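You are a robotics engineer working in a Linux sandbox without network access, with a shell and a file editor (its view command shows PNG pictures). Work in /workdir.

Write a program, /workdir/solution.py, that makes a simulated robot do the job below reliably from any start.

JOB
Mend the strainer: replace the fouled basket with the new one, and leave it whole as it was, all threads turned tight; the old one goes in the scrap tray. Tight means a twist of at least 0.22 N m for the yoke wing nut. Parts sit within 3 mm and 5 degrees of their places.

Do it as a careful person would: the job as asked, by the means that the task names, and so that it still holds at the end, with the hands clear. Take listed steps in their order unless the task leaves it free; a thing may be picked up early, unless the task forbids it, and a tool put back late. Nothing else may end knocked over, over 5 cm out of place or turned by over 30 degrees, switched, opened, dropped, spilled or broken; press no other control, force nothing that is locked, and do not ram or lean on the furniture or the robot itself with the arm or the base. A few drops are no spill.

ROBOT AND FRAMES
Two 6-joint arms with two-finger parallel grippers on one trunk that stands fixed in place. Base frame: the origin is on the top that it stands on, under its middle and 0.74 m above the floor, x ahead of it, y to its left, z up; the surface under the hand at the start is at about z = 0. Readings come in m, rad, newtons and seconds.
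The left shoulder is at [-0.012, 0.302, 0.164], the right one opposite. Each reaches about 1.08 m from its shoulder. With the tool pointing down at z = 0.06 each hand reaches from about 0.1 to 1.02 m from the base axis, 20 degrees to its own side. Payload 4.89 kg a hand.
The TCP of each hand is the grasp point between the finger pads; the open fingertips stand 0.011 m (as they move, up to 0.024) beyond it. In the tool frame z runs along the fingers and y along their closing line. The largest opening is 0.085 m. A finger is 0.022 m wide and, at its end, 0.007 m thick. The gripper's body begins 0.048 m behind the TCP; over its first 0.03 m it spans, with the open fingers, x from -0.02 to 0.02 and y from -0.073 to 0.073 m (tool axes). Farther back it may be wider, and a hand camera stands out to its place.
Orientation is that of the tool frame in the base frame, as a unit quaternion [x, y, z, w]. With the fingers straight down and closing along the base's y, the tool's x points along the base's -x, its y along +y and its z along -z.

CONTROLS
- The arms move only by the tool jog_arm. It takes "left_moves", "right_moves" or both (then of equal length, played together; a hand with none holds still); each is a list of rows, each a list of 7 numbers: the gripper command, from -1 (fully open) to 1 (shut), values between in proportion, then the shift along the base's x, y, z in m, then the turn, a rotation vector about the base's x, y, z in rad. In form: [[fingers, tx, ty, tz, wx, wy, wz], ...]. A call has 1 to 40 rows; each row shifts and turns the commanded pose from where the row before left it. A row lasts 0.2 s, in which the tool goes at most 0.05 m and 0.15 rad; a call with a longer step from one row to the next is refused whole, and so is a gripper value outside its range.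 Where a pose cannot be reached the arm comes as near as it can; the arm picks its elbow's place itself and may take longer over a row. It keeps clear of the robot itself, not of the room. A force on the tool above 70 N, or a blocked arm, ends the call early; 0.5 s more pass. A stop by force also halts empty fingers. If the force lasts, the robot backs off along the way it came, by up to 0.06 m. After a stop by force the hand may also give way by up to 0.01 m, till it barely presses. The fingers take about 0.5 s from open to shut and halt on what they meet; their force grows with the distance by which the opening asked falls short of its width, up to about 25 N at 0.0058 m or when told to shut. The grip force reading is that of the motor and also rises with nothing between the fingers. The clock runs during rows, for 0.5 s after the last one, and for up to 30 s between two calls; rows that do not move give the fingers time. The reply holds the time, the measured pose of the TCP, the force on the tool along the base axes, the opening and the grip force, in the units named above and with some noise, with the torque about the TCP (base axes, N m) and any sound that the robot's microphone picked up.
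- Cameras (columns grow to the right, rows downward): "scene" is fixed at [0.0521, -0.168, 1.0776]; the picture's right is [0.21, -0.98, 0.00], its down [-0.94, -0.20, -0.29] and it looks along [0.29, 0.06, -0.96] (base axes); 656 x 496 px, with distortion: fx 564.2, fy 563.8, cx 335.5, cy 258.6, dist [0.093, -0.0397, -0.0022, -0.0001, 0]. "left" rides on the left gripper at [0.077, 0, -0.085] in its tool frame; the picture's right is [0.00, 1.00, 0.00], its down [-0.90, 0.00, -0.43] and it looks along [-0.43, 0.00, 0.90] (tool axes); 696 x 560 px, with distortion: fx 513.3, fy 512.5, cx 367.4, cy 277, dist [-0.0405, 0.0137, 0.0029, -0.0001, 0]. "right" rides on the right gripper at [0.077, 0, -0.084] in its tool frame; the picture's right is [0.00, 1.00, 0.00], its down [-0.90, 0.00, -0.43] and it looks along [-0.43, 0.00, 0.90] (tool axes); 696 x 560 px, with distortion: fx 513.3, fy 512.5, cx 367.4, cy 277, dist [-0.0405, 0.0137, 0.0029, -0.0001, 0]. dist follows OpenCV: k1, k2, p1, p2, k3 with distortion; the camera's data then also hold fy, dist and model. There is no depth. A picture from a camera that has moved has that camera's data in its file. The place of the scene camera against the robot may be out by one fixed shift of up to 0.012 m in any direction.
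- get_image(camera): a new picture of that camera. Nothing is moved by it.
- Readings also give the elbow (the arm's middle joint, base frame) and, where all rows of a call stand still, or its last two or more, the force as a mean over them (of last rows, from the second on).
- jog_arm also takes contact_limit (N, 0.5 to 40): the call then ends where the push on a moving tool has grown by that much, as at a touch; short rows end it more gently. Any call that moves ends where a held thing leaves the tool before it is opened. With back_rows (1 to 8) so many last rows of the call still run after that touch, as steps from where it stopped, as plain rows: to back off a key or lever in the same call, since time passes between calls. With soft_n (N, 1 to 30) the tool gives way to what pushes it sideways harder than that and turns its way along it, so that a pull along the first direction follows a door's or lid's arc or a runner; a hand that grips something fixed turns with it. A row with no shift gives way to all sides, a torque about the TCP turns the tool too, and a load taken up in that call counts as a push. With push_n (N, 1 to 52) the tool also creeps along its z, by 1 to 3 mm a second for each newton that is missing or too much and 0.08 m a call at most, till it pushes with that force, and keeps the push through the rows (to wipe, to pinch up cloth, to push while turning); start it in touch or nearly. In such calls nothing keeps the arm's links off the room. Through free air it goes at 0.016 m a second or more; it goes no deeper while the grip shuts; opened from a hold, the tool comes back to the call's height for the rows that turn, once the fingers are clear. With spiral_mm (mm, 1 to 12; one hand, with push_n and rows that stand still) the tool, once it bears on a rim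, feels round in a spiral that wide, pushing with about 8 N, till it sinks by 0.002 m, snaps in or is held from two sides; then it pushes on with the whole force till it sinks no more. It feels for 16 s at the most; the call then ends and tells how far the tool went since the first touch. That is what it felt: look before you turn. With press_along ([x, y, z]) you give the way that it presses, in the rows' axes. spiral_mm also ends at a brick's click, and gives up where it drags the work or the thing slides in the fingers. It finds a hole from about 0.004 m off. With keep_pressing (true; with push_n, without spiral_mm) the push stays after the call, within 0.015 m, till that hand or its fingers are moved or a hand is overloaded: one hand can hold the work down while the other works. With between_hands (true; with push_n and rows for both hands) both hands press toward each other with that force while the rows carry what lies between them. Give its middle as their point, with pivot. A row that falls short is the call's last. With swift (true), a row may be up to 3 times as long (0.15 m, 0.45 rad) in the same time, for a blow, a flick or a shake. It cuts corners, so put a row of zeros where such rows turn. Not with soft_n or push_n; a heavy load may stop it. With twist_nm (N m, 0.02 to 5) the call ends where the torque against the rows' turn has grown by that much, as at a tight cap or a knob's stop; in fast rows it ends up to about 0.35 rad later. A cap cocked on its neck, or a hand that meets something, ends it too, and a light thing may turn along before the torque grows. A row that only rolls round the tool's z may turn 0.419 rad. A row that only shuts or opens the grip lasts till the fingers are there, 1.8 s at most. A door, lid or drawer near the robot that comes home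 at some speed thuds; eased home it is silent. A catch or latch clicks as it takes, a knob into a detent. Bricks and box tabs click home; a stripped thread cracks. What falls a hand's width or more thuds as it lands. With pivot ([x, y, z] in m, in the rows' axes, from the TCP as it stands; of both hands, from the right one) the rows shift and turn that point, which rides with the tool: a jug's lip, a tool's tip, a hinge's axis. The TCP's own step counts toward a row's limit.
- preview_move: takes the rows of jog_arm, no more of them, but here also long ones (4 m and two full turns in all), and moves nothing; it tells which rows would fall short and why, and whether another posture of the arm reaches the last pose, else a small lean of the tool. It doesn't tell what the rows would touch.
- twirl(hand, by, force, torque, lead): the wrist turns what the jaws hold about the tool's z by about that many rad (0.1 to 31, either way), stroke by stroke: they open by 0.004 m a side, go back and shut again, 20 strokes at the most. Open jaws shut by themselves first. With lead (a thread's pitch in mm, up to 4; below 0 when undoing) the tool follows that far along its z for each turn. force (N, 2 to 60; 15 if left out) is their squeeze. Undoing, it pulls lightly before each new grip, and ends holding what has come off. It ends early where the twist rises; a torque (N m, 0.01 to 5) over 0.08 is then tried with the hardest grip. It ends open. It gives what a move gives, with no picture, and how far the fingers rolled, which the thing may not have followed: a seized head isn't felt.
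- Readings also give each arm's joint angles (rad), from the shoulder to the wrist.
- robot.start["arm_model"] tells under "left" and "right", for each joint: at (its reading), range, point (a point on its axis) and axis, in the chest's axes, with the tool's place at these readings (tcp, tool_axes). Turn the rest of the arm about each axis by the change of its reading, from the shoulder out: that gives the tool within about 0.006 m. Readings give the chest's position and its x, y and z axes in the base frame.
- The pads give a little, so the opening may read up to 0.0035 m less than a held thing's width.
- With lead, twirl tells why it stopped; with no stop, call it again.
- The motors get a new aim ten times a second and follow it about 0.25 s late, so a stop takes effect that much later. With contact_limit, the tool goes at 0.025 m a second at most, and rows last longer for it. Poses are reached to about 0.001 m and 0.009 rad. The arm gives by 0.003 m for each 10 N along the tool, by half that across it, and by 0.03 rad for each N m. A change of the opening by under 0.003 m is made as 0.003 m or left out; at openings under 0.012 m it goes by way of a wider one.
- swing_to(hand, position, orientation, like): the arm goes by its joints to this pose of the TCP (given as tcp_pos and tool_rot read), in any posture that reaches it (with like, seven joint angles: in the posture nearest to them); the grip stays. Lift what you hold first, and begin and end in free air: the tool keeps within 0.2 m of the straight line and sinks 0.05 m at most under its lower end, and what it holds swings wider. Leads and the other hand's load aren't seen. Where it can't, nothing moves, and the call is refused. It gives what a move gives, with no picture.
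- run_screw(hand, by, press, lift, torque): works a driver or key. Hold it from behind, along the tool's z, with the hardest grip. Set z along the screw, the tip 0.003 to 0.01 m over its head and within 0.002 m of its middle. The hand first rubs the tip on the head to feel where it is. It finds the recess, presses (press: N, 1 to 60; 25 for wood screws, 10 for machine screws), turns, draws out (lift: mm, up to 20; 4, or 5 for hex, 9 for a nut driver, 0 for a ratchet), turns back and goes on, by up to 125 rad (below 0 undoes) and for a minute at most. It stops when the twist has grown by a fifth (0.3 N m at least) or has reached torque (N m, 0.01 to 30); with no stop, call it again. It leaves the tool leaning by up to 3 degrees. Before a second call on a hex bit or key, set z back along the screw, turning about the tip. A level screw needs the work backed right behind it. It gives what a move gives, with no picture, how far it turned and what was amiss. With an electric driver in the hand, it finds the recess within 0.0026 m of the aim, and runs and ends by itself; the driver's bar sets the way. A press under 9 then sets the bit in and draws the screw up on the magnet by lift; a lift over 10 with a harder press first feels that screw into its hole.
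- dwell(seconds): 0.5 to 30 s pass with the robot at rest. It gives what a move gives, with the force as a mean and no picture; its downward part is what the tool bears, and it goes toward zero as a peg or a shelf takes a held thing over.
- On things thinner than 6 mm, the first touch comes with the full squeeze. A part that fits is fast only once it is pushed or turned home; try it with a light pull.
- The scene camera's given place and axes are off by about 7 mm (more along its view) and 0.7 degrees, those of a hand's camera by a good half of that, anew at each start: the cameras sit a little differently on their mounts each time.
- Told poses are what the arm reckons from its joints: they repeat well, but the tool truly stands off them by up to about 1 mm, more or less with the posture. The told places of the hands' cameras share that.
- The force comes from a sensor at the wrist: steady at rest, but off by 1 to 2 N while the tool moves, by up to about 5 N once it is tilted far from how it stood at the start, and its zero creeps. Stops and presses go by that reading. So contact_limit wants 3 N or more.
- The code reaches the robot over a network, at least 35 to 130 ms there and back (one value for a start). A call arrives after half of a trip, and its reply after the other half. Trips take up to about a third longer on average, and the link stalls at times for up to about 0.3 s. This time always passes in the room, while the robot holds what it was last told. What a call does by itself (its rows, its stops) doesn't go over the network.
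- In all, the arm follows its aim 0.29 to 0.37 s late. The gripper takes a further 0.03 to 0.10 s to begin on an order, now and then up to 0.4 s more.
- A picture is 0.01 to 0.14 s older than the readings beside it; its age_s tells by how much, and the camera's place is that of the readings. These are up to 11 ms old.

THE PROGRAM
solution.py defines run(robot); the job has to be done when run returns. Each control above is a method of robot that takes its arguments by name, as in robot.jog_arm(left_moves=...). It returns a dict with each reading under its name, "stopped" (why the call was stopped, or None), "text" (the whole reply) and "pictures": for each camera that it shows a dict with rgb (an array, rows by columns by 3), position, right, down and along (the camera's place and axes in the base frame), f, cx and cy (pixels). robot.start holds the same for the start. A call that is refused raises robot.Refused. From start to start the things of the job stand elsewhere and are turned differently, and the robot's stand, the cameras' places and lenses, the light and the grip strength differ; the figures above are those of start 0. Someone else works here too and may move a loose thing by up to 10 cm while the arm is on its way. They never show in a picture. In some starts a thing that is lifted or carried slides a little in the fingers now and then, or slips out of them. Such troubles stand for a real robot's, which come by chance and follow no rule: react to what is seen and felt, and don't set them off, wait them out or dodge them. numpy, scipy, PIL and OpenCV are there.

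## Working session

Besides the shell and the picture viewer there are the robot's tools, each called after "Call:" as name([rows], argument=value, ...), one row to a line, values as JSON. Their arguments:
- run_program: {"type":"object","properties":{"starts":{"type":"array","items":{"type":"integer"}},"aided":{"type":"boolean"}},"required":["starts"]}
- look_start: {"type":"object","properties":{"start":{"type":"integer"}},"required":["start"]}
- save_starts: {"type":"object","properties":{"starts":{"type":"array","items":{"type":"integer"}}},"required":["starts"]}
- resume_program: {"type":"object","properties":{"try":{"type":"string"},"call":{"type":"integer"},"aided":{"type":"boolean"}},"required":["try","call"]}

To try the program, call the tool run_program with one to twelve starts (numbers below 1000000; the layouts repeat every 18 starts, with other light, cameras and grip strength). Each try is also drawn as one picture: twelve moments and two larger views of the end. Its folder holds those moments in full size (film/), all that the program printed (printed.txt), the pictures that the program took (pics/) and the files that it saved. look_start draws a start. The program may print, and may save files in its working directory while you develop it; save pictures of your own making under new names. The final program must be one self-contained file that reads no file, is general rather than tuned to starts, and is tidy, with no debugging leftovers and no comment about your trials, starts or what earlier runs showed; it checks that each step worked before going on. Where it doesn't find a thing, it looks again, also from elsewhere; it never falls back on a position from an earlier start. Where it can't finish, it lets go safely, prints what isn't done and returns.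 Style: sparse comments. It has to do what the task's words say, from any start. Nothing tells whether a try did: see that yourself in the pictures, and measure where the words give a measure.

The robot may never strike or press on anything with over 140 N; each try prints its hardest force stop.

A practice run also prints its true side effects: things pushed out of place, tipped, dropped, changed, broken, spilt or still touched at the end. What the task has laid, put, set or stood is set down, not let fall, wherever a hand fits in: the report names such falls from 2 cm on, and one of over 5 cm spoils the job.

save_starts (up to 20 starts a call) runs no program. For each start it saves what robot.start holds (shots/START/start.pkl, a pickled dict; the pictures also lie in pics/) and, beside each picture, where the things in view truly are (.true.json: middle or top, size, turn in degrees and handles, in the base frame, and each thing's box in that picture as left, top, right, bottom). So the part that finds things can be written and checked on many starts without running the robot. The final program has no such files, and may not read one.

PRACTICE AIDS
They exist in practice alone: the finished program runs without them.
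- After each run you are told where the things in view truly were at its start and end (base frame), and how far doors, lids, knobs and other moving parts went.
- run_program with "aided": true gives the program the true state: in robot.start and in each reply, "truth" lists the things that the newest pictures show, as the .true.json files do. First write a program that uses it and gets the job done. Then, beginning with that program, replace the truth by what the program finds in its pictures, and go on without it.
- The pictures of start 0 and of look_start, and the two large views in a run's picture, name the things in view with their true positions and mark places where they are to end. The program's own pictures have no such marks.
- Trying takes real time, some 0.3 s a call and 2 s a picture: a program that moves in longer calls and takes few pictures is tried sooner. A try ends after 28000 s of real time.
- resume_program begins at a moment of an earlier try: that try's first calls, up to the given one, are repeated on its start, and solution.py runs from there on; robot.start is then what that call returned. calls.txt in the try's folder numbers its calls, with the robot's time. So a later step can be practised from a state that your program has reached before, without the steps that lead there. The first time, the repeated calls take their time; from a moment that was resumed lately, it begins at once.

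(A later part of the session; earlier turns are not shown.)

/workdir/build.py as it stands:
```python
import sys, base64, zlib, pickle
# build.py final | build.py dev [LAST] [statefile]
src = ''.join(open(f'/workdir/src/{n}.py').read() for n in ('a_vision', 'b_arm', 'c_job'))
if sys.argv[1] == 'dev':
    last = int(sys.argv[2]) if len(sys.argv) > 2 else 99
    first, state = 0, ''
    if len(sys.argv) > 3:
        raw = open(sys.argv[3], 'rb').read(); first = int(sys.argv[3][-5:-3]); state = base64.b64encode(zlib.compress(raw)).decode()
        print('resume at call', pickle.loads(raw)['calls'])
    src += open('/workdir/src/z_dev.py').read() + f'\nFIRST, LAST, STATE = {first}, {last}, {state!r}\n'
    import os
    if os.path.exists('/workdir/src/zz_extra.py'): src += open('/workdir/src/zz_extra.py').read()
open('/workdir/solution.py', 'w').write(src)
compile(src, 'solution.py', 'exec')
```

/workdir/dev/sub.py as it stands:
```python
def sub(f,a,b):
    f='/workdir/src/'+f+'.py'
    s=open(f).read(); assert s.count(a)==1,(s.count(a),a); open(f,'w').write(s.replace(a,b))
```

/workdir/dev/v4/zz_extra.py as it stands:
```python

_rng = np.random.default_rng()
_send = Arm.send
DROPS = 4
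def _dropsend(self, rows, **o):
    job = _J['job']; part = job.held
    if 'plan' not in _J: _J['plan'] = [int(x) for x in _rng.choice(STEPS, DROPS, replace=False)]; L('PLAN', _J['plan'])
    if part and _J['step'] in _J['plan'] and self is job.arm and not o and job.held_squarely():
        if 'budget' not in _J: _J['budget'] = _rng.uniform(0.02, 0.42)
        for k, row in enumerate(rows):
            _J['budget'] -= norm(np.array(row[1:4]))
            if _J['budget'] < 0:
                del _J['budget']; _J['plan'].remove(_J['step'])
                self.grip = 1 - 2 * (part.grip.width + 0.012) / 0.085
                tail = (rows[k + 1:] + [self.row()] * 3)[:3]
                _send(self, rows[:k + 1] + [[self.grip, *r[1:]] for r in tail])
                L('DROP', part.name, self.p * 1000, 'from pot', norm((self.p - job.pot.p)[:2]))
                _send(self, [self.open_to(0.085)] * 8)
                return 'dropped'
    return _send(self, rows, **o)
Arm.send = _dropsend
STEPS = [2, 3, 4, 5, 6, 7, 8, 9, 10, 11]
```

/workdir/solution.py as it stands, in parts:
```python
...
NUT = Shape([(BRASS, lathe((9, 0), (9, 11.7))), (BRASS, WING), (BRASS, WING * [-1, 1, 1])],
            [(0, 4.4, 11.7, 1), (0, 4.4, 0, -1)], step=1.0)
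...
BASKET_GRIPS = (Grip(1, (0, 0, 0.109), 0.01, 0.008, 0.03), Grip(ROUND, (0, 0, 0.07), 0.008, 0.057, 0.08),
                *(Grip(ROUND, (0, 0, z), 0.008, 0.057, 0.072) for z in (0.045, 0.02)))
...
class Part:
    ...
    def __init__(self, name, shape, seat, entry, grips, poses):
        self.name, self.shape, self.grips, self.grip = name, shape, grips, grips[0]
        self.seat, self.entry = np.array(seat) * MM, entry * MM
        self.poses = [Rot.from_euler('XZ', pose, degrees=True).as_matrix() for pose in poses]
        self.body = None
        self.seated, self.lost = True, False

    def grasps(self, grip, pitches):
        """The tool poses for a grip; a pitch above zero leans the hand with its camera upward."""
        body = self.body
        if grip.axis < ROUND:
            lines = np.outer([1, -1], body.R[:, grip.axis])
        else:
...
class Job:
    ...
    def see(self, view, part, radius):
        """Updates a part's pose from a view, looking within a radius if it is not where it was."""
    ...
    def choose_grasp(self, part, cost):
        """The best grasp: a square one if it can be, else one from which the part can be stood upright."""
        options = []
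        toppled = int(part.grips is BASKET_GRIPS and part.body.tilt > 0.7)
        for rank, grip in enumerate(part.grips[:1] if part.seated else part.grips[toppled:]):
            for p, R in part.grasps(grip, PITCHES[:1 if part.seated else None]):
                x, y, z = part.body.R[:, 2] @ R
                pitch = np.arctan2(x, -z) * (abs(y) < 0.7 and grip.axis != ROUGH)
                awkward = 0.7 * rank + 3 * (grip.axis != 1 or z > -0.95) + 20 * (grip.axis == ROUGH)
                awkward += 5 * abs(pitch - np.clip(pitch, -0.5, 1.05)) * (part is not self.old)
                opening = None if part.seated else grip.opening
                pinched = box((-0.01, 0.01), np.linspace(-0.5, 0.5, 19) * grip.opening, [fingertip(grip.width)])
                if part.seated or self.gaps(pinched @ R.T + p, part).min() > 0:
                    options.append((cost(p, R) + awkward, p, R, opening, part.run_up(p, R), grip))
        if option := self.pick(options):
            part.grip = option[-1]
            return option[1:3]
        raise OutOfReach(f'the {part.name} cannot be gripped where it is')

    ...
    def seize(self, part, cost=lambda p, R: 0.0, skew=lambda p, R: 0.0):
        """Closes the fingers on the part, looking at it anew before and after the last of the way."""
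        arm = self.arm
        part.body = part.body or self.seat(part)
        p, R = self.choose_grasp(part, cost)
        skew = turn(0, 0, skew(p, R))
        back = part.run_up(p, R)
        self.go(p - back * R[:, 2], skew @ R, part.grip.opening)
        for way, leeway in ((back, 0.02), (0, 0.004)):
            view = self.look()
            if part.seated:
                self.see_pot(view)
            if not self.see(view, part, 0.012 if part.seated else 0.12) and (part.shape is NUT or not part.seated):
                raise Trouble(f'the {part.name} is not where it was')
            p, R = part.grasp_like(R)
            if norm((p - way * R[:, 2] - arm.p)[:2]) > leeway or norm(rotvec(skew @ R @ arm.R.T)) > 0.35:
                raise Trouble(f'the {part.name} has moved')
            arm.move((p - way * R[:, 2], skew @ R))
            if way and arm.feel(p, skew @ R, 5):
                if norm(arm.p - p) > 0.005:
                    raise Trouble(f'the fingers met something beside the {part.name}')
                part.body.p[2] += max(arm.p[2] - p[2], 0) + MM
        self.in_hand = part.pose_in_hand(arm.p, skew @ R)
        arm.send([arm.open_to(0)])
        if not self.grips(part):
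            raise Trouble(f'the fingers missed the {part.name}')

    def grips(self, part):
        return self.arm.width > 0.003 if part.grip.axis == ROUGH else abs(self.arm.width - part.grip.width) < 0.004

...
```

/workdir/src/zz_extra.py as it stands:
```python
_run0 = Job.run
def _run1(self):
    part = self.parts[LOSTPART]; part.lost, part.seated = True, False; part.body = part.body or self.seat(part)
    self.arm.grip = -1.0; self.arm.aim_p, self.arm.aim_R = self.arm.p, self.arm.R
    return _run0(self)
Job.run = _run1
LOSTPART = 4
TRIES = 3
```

```bash
cd /workdir/dev; cat > /tmp/e.py <<'EOF'
from sub import sub
sub('c_job', """        self.seated, self.lost = True, False

    def grasps""", """        self.seated, self.lost = True, False

    @property
    def toppled(self):
        return self.grips is BASKET_GRIPS and self.body.tilt > 0.7

    def grasps""")
sub('c_job', """        toppled = int(part.grips is BASKET_GRIPS and part.body.tilt > 0.7)
        for rank, grip in enumerate(part.grips[:1] if part.seated else part.grips[toppled:]):""",
"""        for rank, grip in enumerate(part.grips[:1] if part.seated else part.grips[int(part.toppled):]):""")
sub('c_job', """            if not self.see(view, part, 0.012 if part.seated else 0.12) and (part.shape is NUT or not part.seated):
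""", """            hidden = part.seated and part.shape is not NUT or part.toppled and not way
            if not self.see(view, part, 0.012 if part.seated else 0.12) and not hidden:
""")
EOF
PYTHONPATH=. python3 /tmp/e.py; cd ..; mv src/zz_extra.py dev/zz_extra_old.py; python3 build.py final; python3 dev/lint.py; md5sum solution.py; python3 -c "import solution"; sed -n 1,466p solution.py
```

```text
1521 lines
7dcc4f94eb97e9e44b3e092780b57578  solution.py
"""Mends the strainer: opens it, swaps the basket, closes it and tightens both wing nuts.

The right hand does the work. Every part is located by fitting its shape to the hand camera's pictures.
"""
from collections import namedtuple
from functools import cache, cached_property
from itertools import product

import cv2
import numpy as np
from scipy.spatial import ConvexHull
from scipy.spatial.transform import Rotation as Rot

MM = 0.001
PI = np.pi
UP = np.array([0.0, 0.0, 1.0])
DOWN = np.diag([-1.0, 1.0, -1.0])
TABLE, STEEL, BRONZE, BRASS, RED, GRIME = range(6)


def turn(*vector):
    return Rot.from_rotvec(np.ravel(vector)).as_matrix()


def rotvec(matrix):
    return Rot.from_matrix(matrix).as_rotvec()


def wrap(angle, period=2 * PI):
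    return (angle + period / 2) % period - period / 2


def heading(vector):
    return np.arctan2(vector[..., 1], vector[..., 0])


def norm(vector):
    return np.linalg.norm(vector, axis=-1)


def unit(vector):
    return vector / norm(vector)


def spread(weights, count):
    """Indices drawn evenly in proportion to the weights."""
    total = np.cumsum(weights)
    return np.searchsorted(total, (np.arange(count) + 0.5) / count * total[-1])


# ---------------------------------------------------------------- shapes (mm)

def lathe(*profile, x=0.0, sides=48):
    a = np.arange(sides) * 2 * PI / sides
    return np.vstack([np.c_[x + r * np.cos(a), r * np.sin(a), np.full(sides, z)] for r, z in profile])


def box(xs, ys, zs):
    return np.array([(x, y, z) for x in xs for y in ys for z in zs], float)


class Shape:
    """Convex solids, as (colour, corners), with points sampled on their edges and faces.

    rings are further edges (x, radius, z, facing up or down); hidden solids only block the view."""

    def __init__(self, solids=(), rings=(), hidden=(), step=2.0):
        self.solids = solids
        edges, planes, skin, colours = [], [], [np.zeros((0, 3))], []
        rng = np.random.default_rng(0)
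        for i, (colour, corners) in enumerate([*solids, *((None, h) for h in hidden)]):
            hull = ConvexHull(corners)
            planes.append(np.unique(hull.equations.round(5), axis=0) * [1, 1, 1, MM])
            normals = hull.equations[:, :3]
            for face, corner in np.argwhere(hull.neighbors > np.arange(len(normals))[:, None]):
                pair = normals[[face, hull.neighbors[face, corner]]]
                if i < len(solids) and pair[0] @ pair[1] < 0.9999:
                    edges.append([*corners[np.delete(hull.simplices[face], corner)], *pair])
            if colour is not None:
                faces = corners[hull.simplices]
                area = norm(np.cross(faces[:, 1] - faces[:, 0], faces[:, 2] - faces[:, 0]))
                faces = faces[spread(area, int(hull.area / (3 * step) ** 2) + 1)]
                skin.append((faces * rng.dirichlet([1, 1, 1], len(faces))[..., None]).sum(1))
                colours += [colour] * len(faces)
        for x, radius, z, facing in rings:
            ring = lathe((radius, z), x=x)
            edges += [[a, b, facing * UP, facing * UP] for a, b in zip(ring, np.roll(ring, 1, 0))]
        self.corners = np.vstack([*(corners for _, corners in solids), *hidden]) * MM
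        self.middle = (self.corners.min(0) + self.corners.max(0)) / 2
        self.planes = np.vstack(planes)
        self.first_plane = np.cumsum([0] + [len(p) for p in planes[:-1]])
        self.skin, self.colours = np.vstack(skin) * MM, np.array(colours, int)
        a, b, n1, n2 = np.reshape(edges, (-1, 4, 3)).transpose(1, 0, 2)
        length = norm(b - a)
        count = np.maximum(1, np.round(length / step)).astype(int)
        edge = np.repeat(np.arange(len(a)), count)
        along = (np.arange(len(edge)) - (np.cumsum(count) - count)[edge] + 0.5) / count[edge]
        self.points = (a[edge] + (b - a)[edge] * along[:, None]) * MM
        self.strokes = ((b - a) / count[:, None])[edge] * MM
        self.faces = np.stack([n1[edge], n2[edge]])
        bend = (n1 * n2).sum(1)
        self.sharp = ((bend < 0.9) | (bend > 0.9999))[edge]

    def blocks(self, eye, points):
        """Which rays from the eye to the points pass through the shape, in its own frame."""
        start = self.planes[:, :3] @ eye + self.planes[:, 3] + 0.15 * MM
        slope = (points - eye) @ self.planes[:, :3].T + 1e-12
        t = -start / slope
        enter = np.maximum.reduceat(np.where(slope < 0, t, 0), self.first_plane, axis=1)
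        leave = np.minimum.reduceat(np.where(slope > 0, t, 1), self.first_plane, axis=1)
        return (enter < np.minimum(leave, 1)).any(1)


class Body:
    """A shape at a pose. play: how far a fit may shift (m) and turn (rad) it along the axes."""

    def __init__(self, shape, p, R=np.eye(3), play=np.zeros(6), axes=np.eye(3)):
        self.shape, self.p, self.R = shape, np.array(p, float), np.array(R)
        self.play, self.axes = np.array(play, float), axes
        self.score = self.outline = self.seen = 0.0

    @property
    def yaw(self):
        return heading(self.R[:, 0])

    @property
    def middle(self):
        return self.world(self.shape.middle)

    @property
    def tilt(self):
        return np.arccos(np.clip(self.R[2, 2], -1, 1))

    @property
    def corners(self):
        return self.world(self.shape.corners)

    @property
    def bottom(self):
        return self.corners[:, 2].min()

    def world(self, points):
        return np.asarray(points) @ self.R.T + self.p

    def local(self, points):
        return (np.asarray(points) - self.p) @ self.R

    def moved(self, shift=0.0, spin=np.eye(3)):
        """A copy, turned about its middle and shifted."""
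        R = spin @ self.R
        return Body(self.shape, self.middle + shift - R @ self.shape.middle, R, self.play, self.axes)

    def resting(self, spot):
        """A copy that rests on a spot."""
        return self.moved(spot - np.r_[self.middle[:2], self.bottom])

    def gaps(self, points):
        """How far each point is from the body, at least."""
        heights = self.local(points) @ self.shape.planes[:, :3].T + self.shape.planes[:, 3]
        return np.maximum.reduceat(heights, self.shape.first_plane, axis=-1).min(-1)


STUD_X, STUD_TOP = 58, 188
WING = np.array([(x, y, z) for y in (-2.3, 2.3)
                 for x, z in ((7, 1.5), (19.3, 10.4), (20.8, 19), (18.1, 23), (12.5, 23), (7, 12))])
NUT = Shape([(BRASS, lathe((9, 0), (9, 11.7))), (BRASS, WING), (BRASS, WING * [-1, 1, 1])],
            [(0, 4.4, 11.7, 1), (0, 4.4, 0, -1)], step=1.0)
YOKE = Shape([(STEEL, box((-72, 72), (-11, 11), (0, 11.8)))],
             [(x, 5.1, z, facing) for x in (-STUD_X, STUD_X) for z, facing in ((11.8, 1), (0, -1))], step=1.5)
LID = Shape([(BRONZE, lathe((44, 6), (44, 12.5))), (BRONZE, lathe((24, 35), (24, 38.5), (22.6, 40)))],
            [(0, radius, 0, -1) for radius in (18.8, 29.5)],
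            [lathe((22, 12), (22, 35), sides=16), lathe((30.5, 0), (30.5, 6), sides=16)])
TAB = box((-13, 13), (-3.6, 3.6), (90, 120.7))
BASKET = Shape([(STEEL, lathe((28.3, 0), (28.3, 85))), (STEEL, lathe((28.8, 85), (28.8, 90))), (STEEL, TAB),
                (None, box((-26, 26), (-4, 4), (88, 90)))], [(0, 26, 90, 1)])
FOULED = Shape([(colour and GRIME, corners) for colour, corners in BASKET.solids], [(0, 26, 90, 1)])
STUD = Shape([(None, lathe((4, 159), (4, STUD_TOP - 1), (3.1, STUD_TOP), sides=24))], step=1.0)
POT = Shape([(None, box((-100, 100), (-65, 65), (0, 12))), (BRONZE, lathe((50, 12), (50, 20.5))),
             (BRONZE, lathe((44.2, 113.5), (44.2, 124.6)))]
            + [(None, corners + [x, 0, 0]) for x in (-STUD_X, STUD_X)
               for corners in (STUD.solids[0][1], lathe((7, 110), (7, 159), sides=24))],
            [(0, 32, 124.6, 1)],
            [lathe((37, 20), (37, 114), sides=16), box((-85, 85), (-13, 13), (45, 110))], step=3.0)
BORE = Shape(hidden=[box((32, 44), (-12, 12), (20, 124.6)) @ turn(0, 0, a) for a in np.arange(12) * PI / 6])
TRAY = Shape([(RED, box((-85, 85), (-75, 75), (0, 30)))], step=4.0)
TRAY_WALLS = Shape(hidden=[corners * side for side in ([1, 1, 1], [-1, -1, 1]) for corners in (
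    box((80, 85), (-75, 75), (0, 30)), box((-85, 85), (70, 75), (0, 30)))])
UNSEEN_CORNER = Shape(hidden=[box((-160, 100), (-900, -650), (0, 240))])
MAST = Shape(hidden=[lathe((85, 0), (85, 140), (40, 400), sides=12)])
STRAINER = Shape([*POT.solids, *((colour, corners + [x, 0, z]) for shape, x, z in (
    (LID, 0, 119), (YOKE, 0, 159), (NUT, STUD_X, 171), (NUT, -STUD_X, 171)) for colour, corners in shape.solids)],
    hidden=[lathe((37, 20), (37, 114), sides=16)], step=3.0)


def fingertip(width):
    """How far the fingers reach beyond the TCP at this opening."""
    return np.interp(width, [0.020, 0.042, 0.060, 0.085], [0.0245, 0.0227, 0.0195, 0.011])


@cache
def fingers(width):
    y, tip = width / 2 / MM, fingertip(width) / MM
    finger = [box((-11.5, 11.5), (y - 0.3, y + 8.5), (tip - 39, tip + 0.5)),
              np.vstack([box((-10, 10), (y + 7, y + 13), [tip - 5]),
                         box((-16, 16), (y + 5, y + 22), (tip - 38, tip - 60))]),
              np.vstack([box((-21, 21), (y + 4, y + 22), [tip - 42]),
                         box((-21, 21), (y / 2 + 4, y / 2 + 55), [-65])])]
    return Shape([(None, corners * [1, side, 1]) for corners in finger for side in (1, -1)], step=8.0)


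# ---------------------------------------------------------------- seeing

class Camera:
    """What is learnt about the hand camera: the error of its told place, and the table's colour in it.

    error rides with the camera; bias is fixed in the base frame."""

    def __init__(self):
        self.error, self.bias = np.zeros(6), np.zeros(3)
        self.table = None


class View:
    def __init__(self, picture, camera, hand):
        self.camera, self.hand, self.rgb = camera, hand, picture['rgb']
        self.told_p = np.array(picture['position'])
        self.told_R = turn(rotvec(np.column_stack([picture[axis] for axis in ('right', 'down', 'along')])))
        self.focal = np.array([picture['f'], picture.get('fy', picture['f'])])
        self.centre = np.array([picture['cx'], picture['cy']])
        self.dist = np.array(picture.get('dist', np.zeros(5)), float)
        self.size = np.array(self.rgb.shape[1::-1])
        r, g, b = cv2.split(self.rgb.astype(np.float32) * np.float32(120 / max(np.median(self.rgb), 20)))
        layers = [cv2.GaussianBlur(c, (0, 0), blur) for c, blur in (((r + g + b) / 3, 0.7), (r - b, 1), (r - g, 1))]
        self.gradient = [cv2.merge([cv2.Scharr(c, cv2.CV_32F, dx, 1 - dx, scale=1 / 32) for c in layers])
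                         for dx in (1, 0)]
        r, g, b = cv2.split(np.log(cv2.GaussianBlur(self.rgb.astype(np.float32), (0, 0), 1.5) + 6))
        self.chroma = np.dstack([r - b, r - g])

    @property
    def p(self):
        return self.told_p - self.camera.bias + self.told_R @ self.camera.error[:3]

    @property
    def R(self):
        return self.told_R @ turn(self.camera.error[3:])

    @cached_property
    def colours(self):
        """One mask for each of the named colours, judged against the table's."""
        warm, red = np.moveaxis(self.chroma - self.camera.table, 2, 0)
        grey = self.rgb.mean(2)
        return np.stack([(abs(warm) < 0.13) & (abs(red) < 0.06),
                         (warm < -0.09) & (warm > -0.55),
                         (warm > 0.25) & (red > 0.28 * warm) & (red < 0.65 * warm),
                         (warm > 0.3) & (red < 0.4 * warm),
                         (red > 0.35) & (red > 0.8 * warm),
                         (warm > -0.3) & (red < 0.4) & (grey < 0.63 * np.percentile(grey, 80))])

    @cached_property
    def clutter(self):
        """Where the picture does not look like bare table."""
        edge = np.hypot(*(gradient[..., 0] for gradient in self.gradient)) > 8
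        return cv2.blur((edge | ~self.colours[TABLE]).astype(np.float32), (13, 13)) > 0.35

    @cached_property
    def lines(self):
        """For eight directions, whether an edge with that normal runs near each pixel."""
        maps = []
        for a in np.arange(8) * PI / 8:
            strength, aligned = across(*self.gradient, np.float32(np.cos(a)), np.float32(np.sin(a)))
            maps.append(cv2.dilate(clearness(strength, aligned), np.ones((5, 5))))
        return np.stack([cv2.blur(maps[i] * (1 - 0.6 * maps[i - 4]), (5, 5)) for i in range(8)])

    def project(self, points):
        c = (points - self.p) @ self.R
        x, y = np.moveaxis(np.clip(c[..., :2] / np.maximum(c[..., 2:], 0.01), -1.2, 1.2), -1, 0)
        k1, k2, p1, p2, k3 = self.dist
        r2 = x * x + y * y
        radial = 1 + r2 * (k1 + r2 * (k2 + r2 * k3))
        return self.centre + self.focal * np.stack([x * radial + 2 * p1 * x * y + p2 * (r2 + 2 * x * x),
                                                    y * radial + 2 * p2 * x * y + p1 * (r2 + 2 * y * y)], -1)

    def inside(self, pixels):
        return ((pixels > 4) & (pixels < self.size - 5)).all(-1)

    def sample(self, maps, layers, pixels, outside=0.0):
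        x, y = np.moveaxis(np.clip(pixels + 0.5, 0, self.size - 1).astype(int), -1, 0)
        return np.where(self.inside(pixels), maps[layers, y, x], outside)

    def visible(self, points, bodies):
        """Indices of the points that none of the bodies hides."""
        index = np.arange(len(points))
        for body in bodies:
            index = index[~body.shape.blocks(body.local(self.p), body.local(points[index]))]
        return index

    def edges(self, body, others):
        """The body's unhidden edge points: own coordinates, pixel, normal in the picture, length in pixels."""
        shape = body.shape
        front = ((body.local(self.p) - shape.points) * shape.faces).sum(2) > 0
        index = np.flatnonzero((front[0] != front[1]) | (shape.sharp & front[0]))
        index = index[self.visible(body.world(shape.points[index]), {body, *others})]
        points = shape.points[index]
        pixels = self.project(body.world(points))
        stroke = self.project(body.world(points + shape.strokes[index])) - pixels
        length = norm(stroke) + 1e-9
        return points, pixels, stroke[:, ::-1] * [1, -1] / length[:, None], length

    def match(self, pixels, normals, reach):
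        """Offset along each normal to the picture's edges near it, and how sure that is."""
        t = np.arange(-int(2.5 * reach + 2), int(2.5 * reach + 2) + 1)
        at = (pixels[:, None] + normals[:, None] * t[:, None]).astype(np.float32)
        strength, aligned = across(*(cv2.remap(g, at, None, cv2.INTER_CUBIC) for g in self.gradient),
                                   normals[:, :1, None], normals[:, 1:, None])
        left, mid, right = strength[:, :-2], strength[:, 1:-1], strength[:, 2:]
        peak = (mid > left) & (mid >= right)
        offset = t[1:-1] + 0.5 * peak * (left - right) / np.minimum(left - 2 * mid + right, -1e-6)
        weight = peak * clearness(mid, aligned[:, 1:-1]) * np.exp(-0.5 * (offset / reach) ** 2)
        return (weight * offset).sum(1) / (weight.sum(1) + 1e-6), weight.max(1)

    def likeness(self, body, shifts):
        """A rough measure of how well the body's edges fit at each of these shifts."""
        points, _, normals, length = self.edges(body, [])
        bins = np.round(heading(normals) * 8 / PI).astype(int) % 8
        return self.sample(self.lines, bins, self.project(body.world(points) + shifts[:, None]), 0.15) @ length

    def tint(self, body, others=()):
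        """The share of the body's visible surface that has the right colour."""
        points = body.world(body.shape.skin)
        index = self.visible(points, {body, self.hand, *others})
        pixels = self.project(points[index])
        return self.sample(self.colours, body.shape.colours[index], pixels).sum() / (self.inside(pixels).sum() + 2)


def across(gx, gy, nx, ny):
    """The colour gradient along a normal, and the share of the whole gradient that this is."""
    square = ((gx * nx + gy * ny) ** 2).sum(-1)
    return np.sqrt(square), square / ((gx * gx + gy * gy).sum(-1) + 1e-6)


def clearness(strength, aligned):
    return strength ** 2 / (strength ** 2 + 16) * aligned ** 4


def refine(views, bodies, others=(), reach=5.0, camera_play=np.zeros(6)):
    """Fits the bodies, and with camera_play the camera's error, to the edges in the views."""
    camera = views[0].camera
    play = np.concatenate([*(body.play for body in bodies), camera_play])
    free = np.flatnonzero(play)
    moved = np.zeros(len(play))
    for width in [*np.geomspace(reach, 1, 7), 1, 1]:
        H, g = np.zeros((len(play), len(play))), np.zeros(len(play))
        for i, body in enumerate(bodies):
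            found = body.seen = 0.0
            for view in views:
                edges = view.edges(body, [view.hand, *bodies, *others])
                points, pixels, normals, length = (e[view.inside(edges[1])] for e in edges)
                if len(points) < 3:
                    continue
                offset, sure = view.match(pixels, normals, width)
                c = (body.world(points) - view.p) @ view.R
                pull = normals * view.focal / c[:, 2:]
                pull = np.c_[pull, -(pull * c[:, :2]).sum(1) / c[:, 2]]
                own = pull @ view.R.T @ body.axes
                J = np.zeros((len(points), len(play)))
                J[:, 6 * i:6 * i + 6] = np.c_[own, np.cross((body.world(points) - body.middle) @ body.axes, own)]
                J[:, -6:] = -np.c_[pull, np.cross(c, pull)]
                weight = sure * length / (10 * width ** 2)
                H += J.T @ (J * weight[:, None])
                g += J.T @ (weight * offset)
                found, body.seen = found + sure @ length, body.seen + length.sum()
            body.score = body.outline = found / (body.seen + 40)
        step = np.zeros(len(play))
        step[free] = np.linalg.solve(H[np.ix_(free, free)] + np.diag(play[free] ** -2),
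                                     g[free] - moved[free] / play[free] ** 2)
        moved += step
        camera.error = camera.error + step[-6:]
        for body, change in zip(bodies, step.reshape(-1, 6)):
            better = body.moved(body.axes @ change[:3], turn(body.axes @ change[3:]))
            body.p, body.R = better.p, better.R


def fitted(views, guess, others, reach=4):
    """The guess fitted to the views, with a score that also asks for the right colour."""
    body = guess.moved()
    refine(views, [body], others, reach)
    body.score *= min(1.0, max(view.tint(body, others) for view in views) / 0.7)
    return body


def search(view, guess, radius, sweep, axis=UP, others=()):
    """The body's best fit within a radius of the guess, across the axis, and turned by up to sweep about it."""
    shape = guess.shape
    pixel = max(view.p[2] - guess.middle[2], 0.08) / view.focal[0]
    plane = np.linalg.svd([axis])[2][1:]
    ticks = np.arange(-int(radius / pixel / 4), int(radius / pixel / 4) + 1) * 4 * pixel
    grid = np.stack(np.meshgrid(ticks, ticks), -1).reshape(-1, 2)
    arm = norm((guess.corners - guess.middle) @ plane.T).max()
    if radius > 0.03:
        # A small thing shows its colour at its middle; a large one may be covered there.
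        size, covers = (13, [view.hand, *others]) if arm < 0.1 else (int(0.08 / pixel), [])
        mask = cv2.dilate(view.colours[np.unique(shape.colours)].any(0).astype(np.uint8), np.ones((size, size)))
        grid = grid[view.sample(mask[None], 0, view.project(guess.middle + grid @ plane)) > 0]
        grid = grid[view.visible(guess.middle + grid @ plane, covers)]
    spins = np.linspace(-sweep, sweep, int(2 * sweep * arm / pixel / 7) + 1)
    tiles = np.round(grid / 0.06)
    hits = []
    for tile in np.unique(tiles, axis=0):
        shifts = grid[(tiles == tile).all(1)]
        centre = shifts.mean(0)
        for group in np.array_split(spins, int(sweep / 0.15) + 1):
            if not len(group):
                continue
            body = guess.moved(centre @ plane, turn(axis * group.mean()))
            points, _, normals, length = view.edges(body, others)
            skin = view.visible(body.world(shape.skin), [body, *others])
            if len(points) < 10 or len(skin) < 3:
                continue
            edge, skin = spread(length, 90), skin[spread(np.ones(len(skin)), 30)]
            points = np.vstack([points[edge], shape.skin[skin]])
            strokes = np.c_[-normals[edge, 1], normals[edge, 0]]
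            for spin in group:
                body = guess.moved(centre @ plane, turn(axis * spin))
                at, *nudged = view.project(body.world(points) + np.vstack([np.zeros(3), plane * MM])[:, None])
                pixels = at + np.tensordot(shifts - centre, (nudged - at) / MM, 1)
                roll = (spin - group.mean()) * (axis @ view.R[:, 2])
                bins = np.round((heading(strokes) + PI / 2 + roll) * 8 / PI).astype(int) % 8
                score = (view.sample(view.lines, bins, pixels[:, :90], 0.15).mean(1)
                         * view.sample(view.colours, shape.colours[skin], pixels[:, 90:], 0.4).mean(1))
                hits.append((score.max(), *shifts[score.argmax()], spin))
    hits = np.array(sorted(hits, reverse=True)).reshape(-1, 4)
    fits = []
    while len(hits) and len(fits) < 4:
        fits.append(fitted([view], guess.moved(hits[0, 1:3] @ plane, turn(axis * hits[0, 3])), others))
        hits = hits[norm((hits[:, 1:] - hits[0, 1:]) * [1, 1, arm]) > 16 * pixel]
    return max(fits, key=merit, default=guess.moved())


def pinpoint(views, guess, others):
    """A fit from the first view, slid along its ray to agree with the other views; tilted if that fits far better."""
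    shifts = np.outer(np.arange(-0.04, 0.05, 1.5 * MM), unit(views[0].p - guess.middle))
    level = fitted(views, guess.moved(shifts[sum(view.likeness(guess, shifts) for view in views[1:]).argmax()]), others)
    free = Body(level.shape, level.p, level.R, (0.005, 0.005, 0.005, 0.2, 0.2, 0.2))
    free = fitted(views, fitted(views, free, others, 6), others, 3)
    return free if free.score > 1.12 * level.score else level


def polish(views, body, others):
    """Improves a fit by trying tilts and rolls that are too large for it to find by itself."""
    for _ in range(4):
        free = Body(body.shape, body.p, body.R, (0.008, 0.008, 0.008, 0.3, 0.3, 0.3))
        spins = body.R.T * [[0.3], [0.3], [0.7]]
        other = best(*(fitted(views, free.moved(spin=turn(spin)), others, 10) for spin in (*spins, *-spins)))
        if other.score < 1.05 * body.score:
            break
        body = other
    return body


def best(*bodies):
    return max(bodies, key=lambda body: body.score)


def merit(body):
    return body.score * body.seen ** 0.25
```

```bash
cd /workdir; mkdir -p dev/v6; cp src/*.py dev/v6/; cp solution.py dev/v6/solution.py
```

```text
(no output)
```

Call:
run_program(starts=[174,175,176,177,178,179,180,181,182,183,184,185], aided=false)

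```text
start 174: the program ran to its end; ended at 891 s after 452 calls; force stops 0; side effects: none; picture: runs/039_start174/film.png
truly, at the start (base frame, m): strainer pot middle [0.182, -0.187, 0.094], turned -158.0 degrees; new basket middle [0.295, -0.362, 0.061], turned 22.0 degrees; strainer lid middle [0.182, -0.186, 0.139], turned -158.0 degrees; clamp yoke middle [0.181, -0.188, 0.165], turned -158.0 degrees; yoke wing nut middle [0.235, -0.165, 0.183], turned -158.0 degrees; yoke wing nut middle [0.128, -0.209, 0.183], turned -158.0 degrees; scrap tray top [0.299, 0.111, 0.004], turned -82.0 degrees; leaflet middle [0.514, -0.064, 0.133], turned -91.0 degrees; scrap tray middle [0.299, 0.111, 0.015], turned -82.0 degrees
truly, at the end (base frame, m): strainer pot middle [0.181, -0.187, 0.094], turned -158.0 degrees; strainer lid middle [0.182, -0.187, 0.139], turned -165.0 degrees; clamp yoke middle [0.182, -0.187, 0.165], turned -158.0 degrees; yoke wing nut middle [0.235, -0.165, 0.183], turned -83.0 degrees; yoke wing nut middle [0.128, -0.209, 0.183], turned -70.0 degrees; fouled basket middle [0.299, 0.111, 0.065], turned -157.0 degrees; scrap tray top [0.299, 0.111, 0.004], turned -82.0 degrees; scrap tray middle [0.299, 0.111, 0.015], turned -82.0 degrees; leaflet middle [0.514, -0.064, 0.133], turned -91.0 degrees
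scrap: the tray has moved
install: the new basket is not in its place yet

start 175: the program ran to its end; ended at 761 s after 410 calls; force stops 0; side effects: none; picture: runs/039_start175/film.png
truly, at the start (base frame, m): strainer pot middle [0.303, -0.094, 0.094], turned -55.0 degrees; new basket middle [0.396, -0.34, 0.061], turned 149.0 degrees; strainer lid middle [0.303, -0.094, 0.139], turned -55.0 degrees; clamp yoke middle [0.303, -0.094, 0.165], turned -55.0 degrees; yoke wing nut middle [0.27, -0.046, 0.183], turned -55.0 degrees; yoke wing nut middle [0.336, -0.141, 0.183], turned -55.0 degrees; scrap tray top [0.408, 0.132, 0.004], turned -91.0 degrees; scrap tray middle [0.408, 0.132, 0.015], turned -91.0 degrees
truly, at the end (base frame, m): strainer pot middle [0.303, -0.094, 0.094], turned -55.0 degrees; strainer lid middle [0.303, -0.093, 0.139], turned -55.0 degrees; clamp yoke middle [0.304, -0.094, 0.165], turned -55.0 degrees; yoke wing nut middle [0.27, -0.046, 0.183], turned 96.0 degrees; yoke wing nut middle [0.336, -0.142, 0.183], turned 108.0 degrees; fouled basket middle [0.413, 0.132, 0.065], turned 36.0 degrees; scrap tray top [0.408, 0.132, 0.004], turned -91.0 degrees; scrap tray middle [0.408, 0.132, 0.015], turned -91.0 degrees; leaflet middle [0.622, -0.075, 0.133], turned -88.0 degrees

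start 176: the program ran to its end; ended at 770 s after 401 calls; force stops 0; side effects: none; picture: runs/039_start176/film.png
truly, at the start (base frame, m): strainer pot middle [0.189, -0.042, 0.094], turned -117.0 degrees; new basket middle [0.271, -0.248, 0.061], turned -175.0 degrees; strainer lid middle [0.189, -0.042, 0.139], turned -117.0 degrees; clamp yoke middle [0.189, -0.042, 0.165], turned -117.0 degrees; yoke wing nut middle [0.215, 0.01, 0.183], turned -117.0 degrees; yoke wing nut middle [0.163, -0.094, 0.183], turned -117.0 degrees; scrap tray top [0.283, 0.22, 0.004], turned -130.0 degrees; leaflet middle [0.552, -0.003, 0.133], turned -97.0 degrees; scrap tray middle [0.283, 0.22, 0.015], turned -130.0 degrees
truly, at the end (base frame, m): strainer pot middle [0.189, -0.042, 0.094], turned -117.0 degrees; strainer lid middle [0.189, -0.043, 0.139], turned -118.0 degrees; clamp yoke middle [0.189, -0.042, 0.165], turned -117.0 degrees; yoke wing nut middle [0.215, 0.009, 0.183], turned -40.0 degrees; yoke wing nut middle [0.163, -0.094, 0.183], turned 115.0 degrees; fouled basket middle [0.283, 0.224, 0.065], turned -118.0 degrees; scrap tray middle [0.283, 0.22, 0.015], turned -130.0 degrees; leaflet middle [0.552, -0.003, 0.133], turned -97.0 degrees

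start 177: the program ran to its end; ended at 809 s after 418 calls; force stops 0; side effects: none; picture: runs/039_start177/film.png
truly, at the start (base frame, m): strainer pot middle [0.167, -0.08, 0.094], turned -96.0 degrees; new basket middle [0.274, -0.349, 0.061], turned 177.0 degrees; strainer lid middle [0.167, -0.08, 0.139], turned -96.0 degrees; clamp yoke middle [0.167, -0.08, 0.165], turned -96.0 degrees; yoke wing nut middle [0.172, -0.022, 0.183], turned -96.0 degrees; yoke wing nut middle [0.161, -0.138, 0.183], turned -96.0 degrees; scrap tray top [0.111, 0.205, 0.004], turned -71.0 degrees; leaflet middle [0.398, -0.066, 0.133], turned -88.0 degrees
truly, at the end (base frame, m): strainer pot middle [0.167, -0.08, 0.094], turned -96.0 degrees; strainer lid middle [0.167, -0.079, 0.139], turned -96.0 degrees; clamp yoke middle [0.167, -0.08, 0.165], turned -96.0 degrees; yoke wing nut middle [0.173, -0.022, 0.183], turned 136.0 degrees; yoke wing nut middle [0.161, -0.138, 0.183], turned 113.0 degrees; fouled basket middle [0.116, 0.207, 0.065], turned -93.0 degrees; scrap tray top [0.111, 0.205, 0.004], turned -71.0 degrees; scrap tray middle [0.111, 0.205, 0.015], turned -71.0 degrees; leaflet middle [0.398, -0.066, 0.133], turned -88.0 degrees

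start 178: the program ran to its end; ended at 1027 s after 456 calls; force stops 0; side effects: none; picture: runs/039_start178/film.png
truly, at the start (base frame, m): strainer pot middle [0.291, -0.108, 0.094], turned -97.0 degrees; new basket middle [0.366, -0.333, 0.061], turned 144.0 degrees; strainer lid middle [0.291, -0.108, 0.139], turned -97.0 degrees; clamp yoke middle [0.291, -0.108, 0.165], turned -97.0 degrees; yoke wing nut middle [0.298, -0.05, 0.183], turned -97.0 degrees; yoke wing nut middle [0.285, -0.165, 0.183], turned -97.0 degrees; scrap tray top [0.276, 0.133, 0.004], turned -87.0 degrees; leaflet middle [0.587, -0.08, 0.133], turned -102.0 degrees
truly, at the end (base frame, m): strainer pot middle [0.291, -0.108, 0.094], turned -97.0 degrees; strainer lid middle [0.292, -0.108, 0.139], turned -89.0 degrees; clamp yoke middle [0.292, -0.108, 0.165], turned -97.0 degrees; yoke wing nut middle [0.298, -0.05, 0.183], turned 116.0 degrees; yoke wing nut middle [0.284, -0.165, 0.183], turned 89.0 degrees; fouled basket middle [0.276, 0.134, 0.065], turned -104.0 degrees; scrap tray middle [0.276, 0.133, 0.015], turned -87.0 degrees; leaflet middle [0.587, -0.08, 0.133], turned -102.0 degrees
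scrap: the fouled basket has left the fingers
scrap: the fouled basket has left the fingers
scrap: the tray has moved

start 179: the program ran to its end; ended at 828 s after 444 calls; force stops 0; side effects: none; picture: runs/039_start179/film.png
truly, at the start (base frame, m): strainer pot middle [0.31, -0.12, 0.094], turned -50.0 degrees; new basket middle [0.2, -0.307, 0.061], turned -161.0 degrees; strainer lid middle [0.31, -0.12, 0.139], turned -50.0 degrees; clamp yoke middle [0.31, -0.12, 0.165], turned -50.0 degrees; yoke wing nut middle [0.273, -0.075, 0.183], turned -50.0 degrees; yoke wing nut middle [0.347, -0.164, 0.183], turned -50.0 degrees; scrap tray top [0.368, 0.166, 0.004], turned -73.0 degrees; leaflet middle [0.607, -0.201, 0.133], turned -81.0 degrees; scrap tray middle [0.368, 0.166, 0.015], turned -73.0 degrees
truly, at the end (base frame, m): strainer pot middle [0.309, -0.12, 0.094], turned -51.0 degrees; strainer lid middle [0.309, -0.119, 0.139], turned -51.0 degrees; clamp yoke middle [0.309, -0.12, 0.165], turned -51.0 degrees; yoke wing nut middle [0.272, -0.075, 0.183], turned 114.0 degrees; yoke wing nut middle [0.346, -0.165, 0.183], turned 88.0 degrees; fouled basket middle [0.368, 0.168, 0.065], turned 40.0 degrees; scrap tray top [0.368, 0.166, 0.004], turned -73.0 degrees; scrap tray middle [0.368, 0.166, 0.015], turned -73.0 degrees
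scrap: the tray has moved
install: the wing nut is not down on the yoke

start 180: the program ran to its end; ended at 863 s after 442 calls; force stops 0; side effects: none; picture: runs/039_start180/film.png
truly, at the start (base frame, m): strainer pot middle [0.425, -0.201, 0.094], turned -85.0 degrees; new basket middle [0.276, -0.208, 0.061], turned -121.0 degrees; strainer lid middle [0.425, -0.201, 0.139], turned -85.0 degrees; clamp yoke middle [0.425, -0.201, 0.165], turned -85.0 degrees; yoke wing nut middle [0.42, -0.144, 0.183], turned -85.0 degrees; yoke wing nut middle [0.43, -0.259, 0.183], turned -85.0 degrees; scrap tray top [0.217, 0.17, 0.004], turned -116.0 degrees; leaflet middle [0.648, -0.175, 0.133], turned -89.0 degrees
truly, at the end (base frame, m): strainer pot middle [0.425, -0.201, 0.094], turned -85.0 degrees; strainer lid middle [0.425, -0.202, 0.139], turned -85.0 degrees; clamp yoke middle [0.425, -0.201, 0.165], turned -85.0 degrees; yoke wing nut middle [0.42, -0.144, 0.183], turned 106.0 degrees; yoke wing nut middle [0.43, -0.259, 0.183], turned 78.0 degrees; fouled basket middle [0.216, 0.169, 0.065], turned -115.0 degrees; scrap tray top [0.217, 0.17, 0.004], turned -116.0 degrees; scrap tray middle [0.217, 0.17, 0.015], turned -116.0 degrees
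remove: stopped in row 12 (right hand): the held thing left the tool; the commanded pose is now the measured one
remove: the wing nut does not stand upright yet

start 181: the program ran to its end; ended at 851 s after 438 calls; force stops 0; side effects: none; picture: runs/039_start181/film.png
truly, at the start (base frame, m): strainer pot middle [0.263, -0.135, 0.094], turned -54.0 degrees; new basket middle [0.257, -0.354, 0.061], turned 154.0 degrees; strainer lid middle [0.263, -0.135, 0.139], turned -54.0 degrees; clamp yoke middle [0.263, -0.135, 0.165], turned -54.0 degrees; yoke wing nut middle [0.229, -0.088, 0.183], turned -54.0 degrees; yoke wing nut middle [0.298, -0.182, 0.183], turned -54.0 degrees; scrap tray top [0.215, 0.203, 0.004], turned -126.0 degrees; leaflet middle [0.531, -0.145, 0.133], turned -101.0 degrees
truly, at the end (base frame, m): strainer pot middle [0.263, -0.135, 0.094], turned -53.0 degrees; strainer lid middle [0.263, -0.135, 0.139], turned -53.0 degrees; clamp yoke middle [0.263, -0.134, 0.165], turned -53.0 degrees; yoke wing nut middle [0.228, -0.088, 0.183], turned 106.0 degrees; yoke wing nut middle [0.297, -0.182, 0.183], turned 86.0 degrees; fouled basket middle [0.213, 0.203, 0.065], turned 67.0 degrees; scrap tray middle [0.215, 0.203, 0.015], turned -126.0 degrees
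install: the yoke has moved

start 182: the program ran to its end; ended at 911 s after 461 calls; force stops 0; side effects: none; picture: runs/039_start182/film.png
truly, at the start (base frame, m): strainer pot middle [0.254, -0.211, 0.094], turned -130.0 degrees; new basket middle [0.183, -0.471, 0.061], turned -31.0 degrees; strainer lid middle [0.254, -0.211, 0.139], turned -130.0 degrees; clamp yoke middle [0.254, -0.211, 0.165], turned -130.0 degrees; yoke wing nut middle [0.291, -0.166, 0.183], turned -130.0 degrees; yoke wing nut middle [0.217, -0.256, 0.183], turned -130.0 degrees; scrap tray top [0.283, 0.029, 0.004], turned -74.0 degrees; leaflet middle [0.5, -0.285, 0.133], turned -89.0 degrees; scrap tray middle [0.283, 0.029, 0.015], turned -74.0 degrees
truly, at the end (base frame, m): strainer pot middle [0.254, -0.211, 0.094], turned -130.0 degrees; strainer lid middle [0.254, -0.211, 0.139], turned -130.0 degrees; clamp yoke middle [0.253, -0.211, 0.165], turned -130.0 degrees; yoke wing nut middle [0.291, -0.166, 0.183], turned 103.0 degrees; yoke wing nut middle [0.217, -0.256, 0.183], turned 79.0 degrees; fouled basket middle [0.282, 0.031, 0.065], turned -131.0 degrees; scrap tray top [0.283, 0.029, 0.004], turned -74.0 degrees; scrap tray middle [0.283, 0.029, 0.015], turned -74.0 degrees; leaflet middle [0.5, -0.285, 0.133], turned -89.0 degrees
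scrap: the tray has moved
install: the new basket is not in its place yet

start 183: the program ran to its end; ended at 1640 s after 756 calls; force stops 0; side effects: none; picture: runs/039_start183/film.png
truly, at the start (base frame, m): strainer pot middle [0.148, -0.138, 0.094], turned -95.0 degrees; new basket middle [0.167, -0.358, 0.061], turned -127.0 degrees; strainer lid middle [0.148, -0.138, 0.139], turned -95.0 degrees; clamp yoke middle [0.148, -0.138, 0.165], turned -95.0 degrees; yoke wing nut middle [0.154, -0.081, 0.183], turned -95.0 degrees; leaflet middle [0.418, -0.096, 0.133], turned -82.0 degrees
truly, at the end (base frame, m): strainer pot middle [0.21, -0.118, 0.094], turned -30.0 degrees; strainer lid middle [0.21, -0.117, 0.139], turned -37.0 degrees; clamp yoke middle [0.211, -0.118, 0.165], turned -29.0 degrees; yoke wing nut middle [0.159, -0.089, 0.183], turned -51.0 degrees; yoke wing nut middle [0.26, -0.147, 0.183], turned 108.0 degrees; fouled basket middle [0.181, 0.179, 0.065], turned 58.0 degrees; scrap tray top [0.181, 0.179, 0.004], turned -102.0 degrees; scrap tray middle [0.181, 0.179, 0.015], turned -102.0 degrees; leaflet middle [0.424, -0.094, 0.133], turned -83.0 degrees
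remove: the wing nut has left the fingers
remove: the wing nut does not turn
remove: the wing nut does not turn
remove: the wing nut does not turn
remove: the wing nut does not turn
remove: the wing nut does not turn
install: the new basket is not in its place yet
install: stopped in row 32 (right hand): the held thing left the tool; the commanded pose is now the measured one
install: the new basket is not in its place yet
install: the new basket is not in its place yet

start 184: the program ran to its end; ended at 816 s after 431 calls; force stops 0; side effects: none; picture: runs/039_start184/film.png
truly, at the start (base frame, m): strainer pot middle [0.296, -0.124, 0.094], turned -85.0 degrees; new basket middle [0.441, -0.199, 0.061], turned -115.0 degrees; strainer lid middle [0.296, -0.124, 0.139], turned -85.0 degrees; clamp yoke middle [0.296, -0.124, 0.165], turned -85.0 degrees; yoke wing nut middle [0.291, -0.066, 0.183], turned -85.0 degrees; yoke wing nut middle [0.301, -0.181, 0.183], turned -85.0 degrees; scrap tray top [0.322, 0.195, 0.004], turned -110.0 degrees; leaflet middle [0.643, -0.138, 0.133], turned -89.0 degrees; scrap tray middle [0.322, 0.195, 0.015], turned -110.0 degrees
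truly, at the end (base frame, m): strainer pot middle [0.296, -0.124, 0.094], turned -85.0 degrees; new basket middle [0.295, -0.124, 0.085], turned 95.0 degrees; strainer lid middle [0.296, -0.124, 0.139], turned -86.0 degrees; clamp yoke middle [0.295, -0.124, 0.165], turned -85.0 degrees; yoke wing nut middle [0.291, -0.066, 0.183], turned 123.0 degrees; yoke wing nut middle [0.3, -0.182, 0.183], turned 101.0 degrees; fouled basket middle [0.323, 0.194, 0.065], turned -116.0 degrees; scrap tray top [0.322, 0.195, 0.004], turned -110.0 degrees; scrap tray middle [0.322, 0.195, 0.015], turned -110.0 degrees
install: the wing nut has moved

start 185: the program ran to its end; ended at 772 s after 409 calls; force stops 0; side effects: none; picture: runs/039_start185/film.png
truly, at the start (base frame, m): strainer pot middle [0.243, -0.122, 0.094], turned -133.0 degrees; new basket middle [0.341, -0.486, 0.061], turned -50.0 degrees; strainer lid middle [0.243, -0.122, 0.139], turned -133.0 degrees; clamp yoke middle [0.243, -0.122, 0.165], turned -133.0 degrees; yoke wing nut middle [0.283, -0.08, 0.183], turned -133.0 degrees; yoke wing nut middle [0.203, -0.165, 0.183], turned -133.0 degrees; scrap tray top [0.209, 0.154, 0.004], turned -113.0 degrees; leaflet middle [0.629, -0.055, 0.133], turned -92.0 degrees
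truly, at the end (base frame, m): strainer pot middle [0.243, -0.122, 0.094], turned -133.0 degrees; strainer lid middle [0.243, -0.122, 0.139], turned -134.0 degrees; clamp yoke middle [0.243, -0.122, 0.165], turned -133.0 degrees; yoke wing nut middle [0.282, -0.08, 0.183], turned -57.0 degrees; yoke wing nut middle [0.203, -0.165, 0.183], turned 95.0 degrees; fouled basket middle [0.209, 0.159, 0.065], turned -133.0 degrees; scrap tray middle [0.209, 0.154, 0.015], turned -113.0 degrees
```

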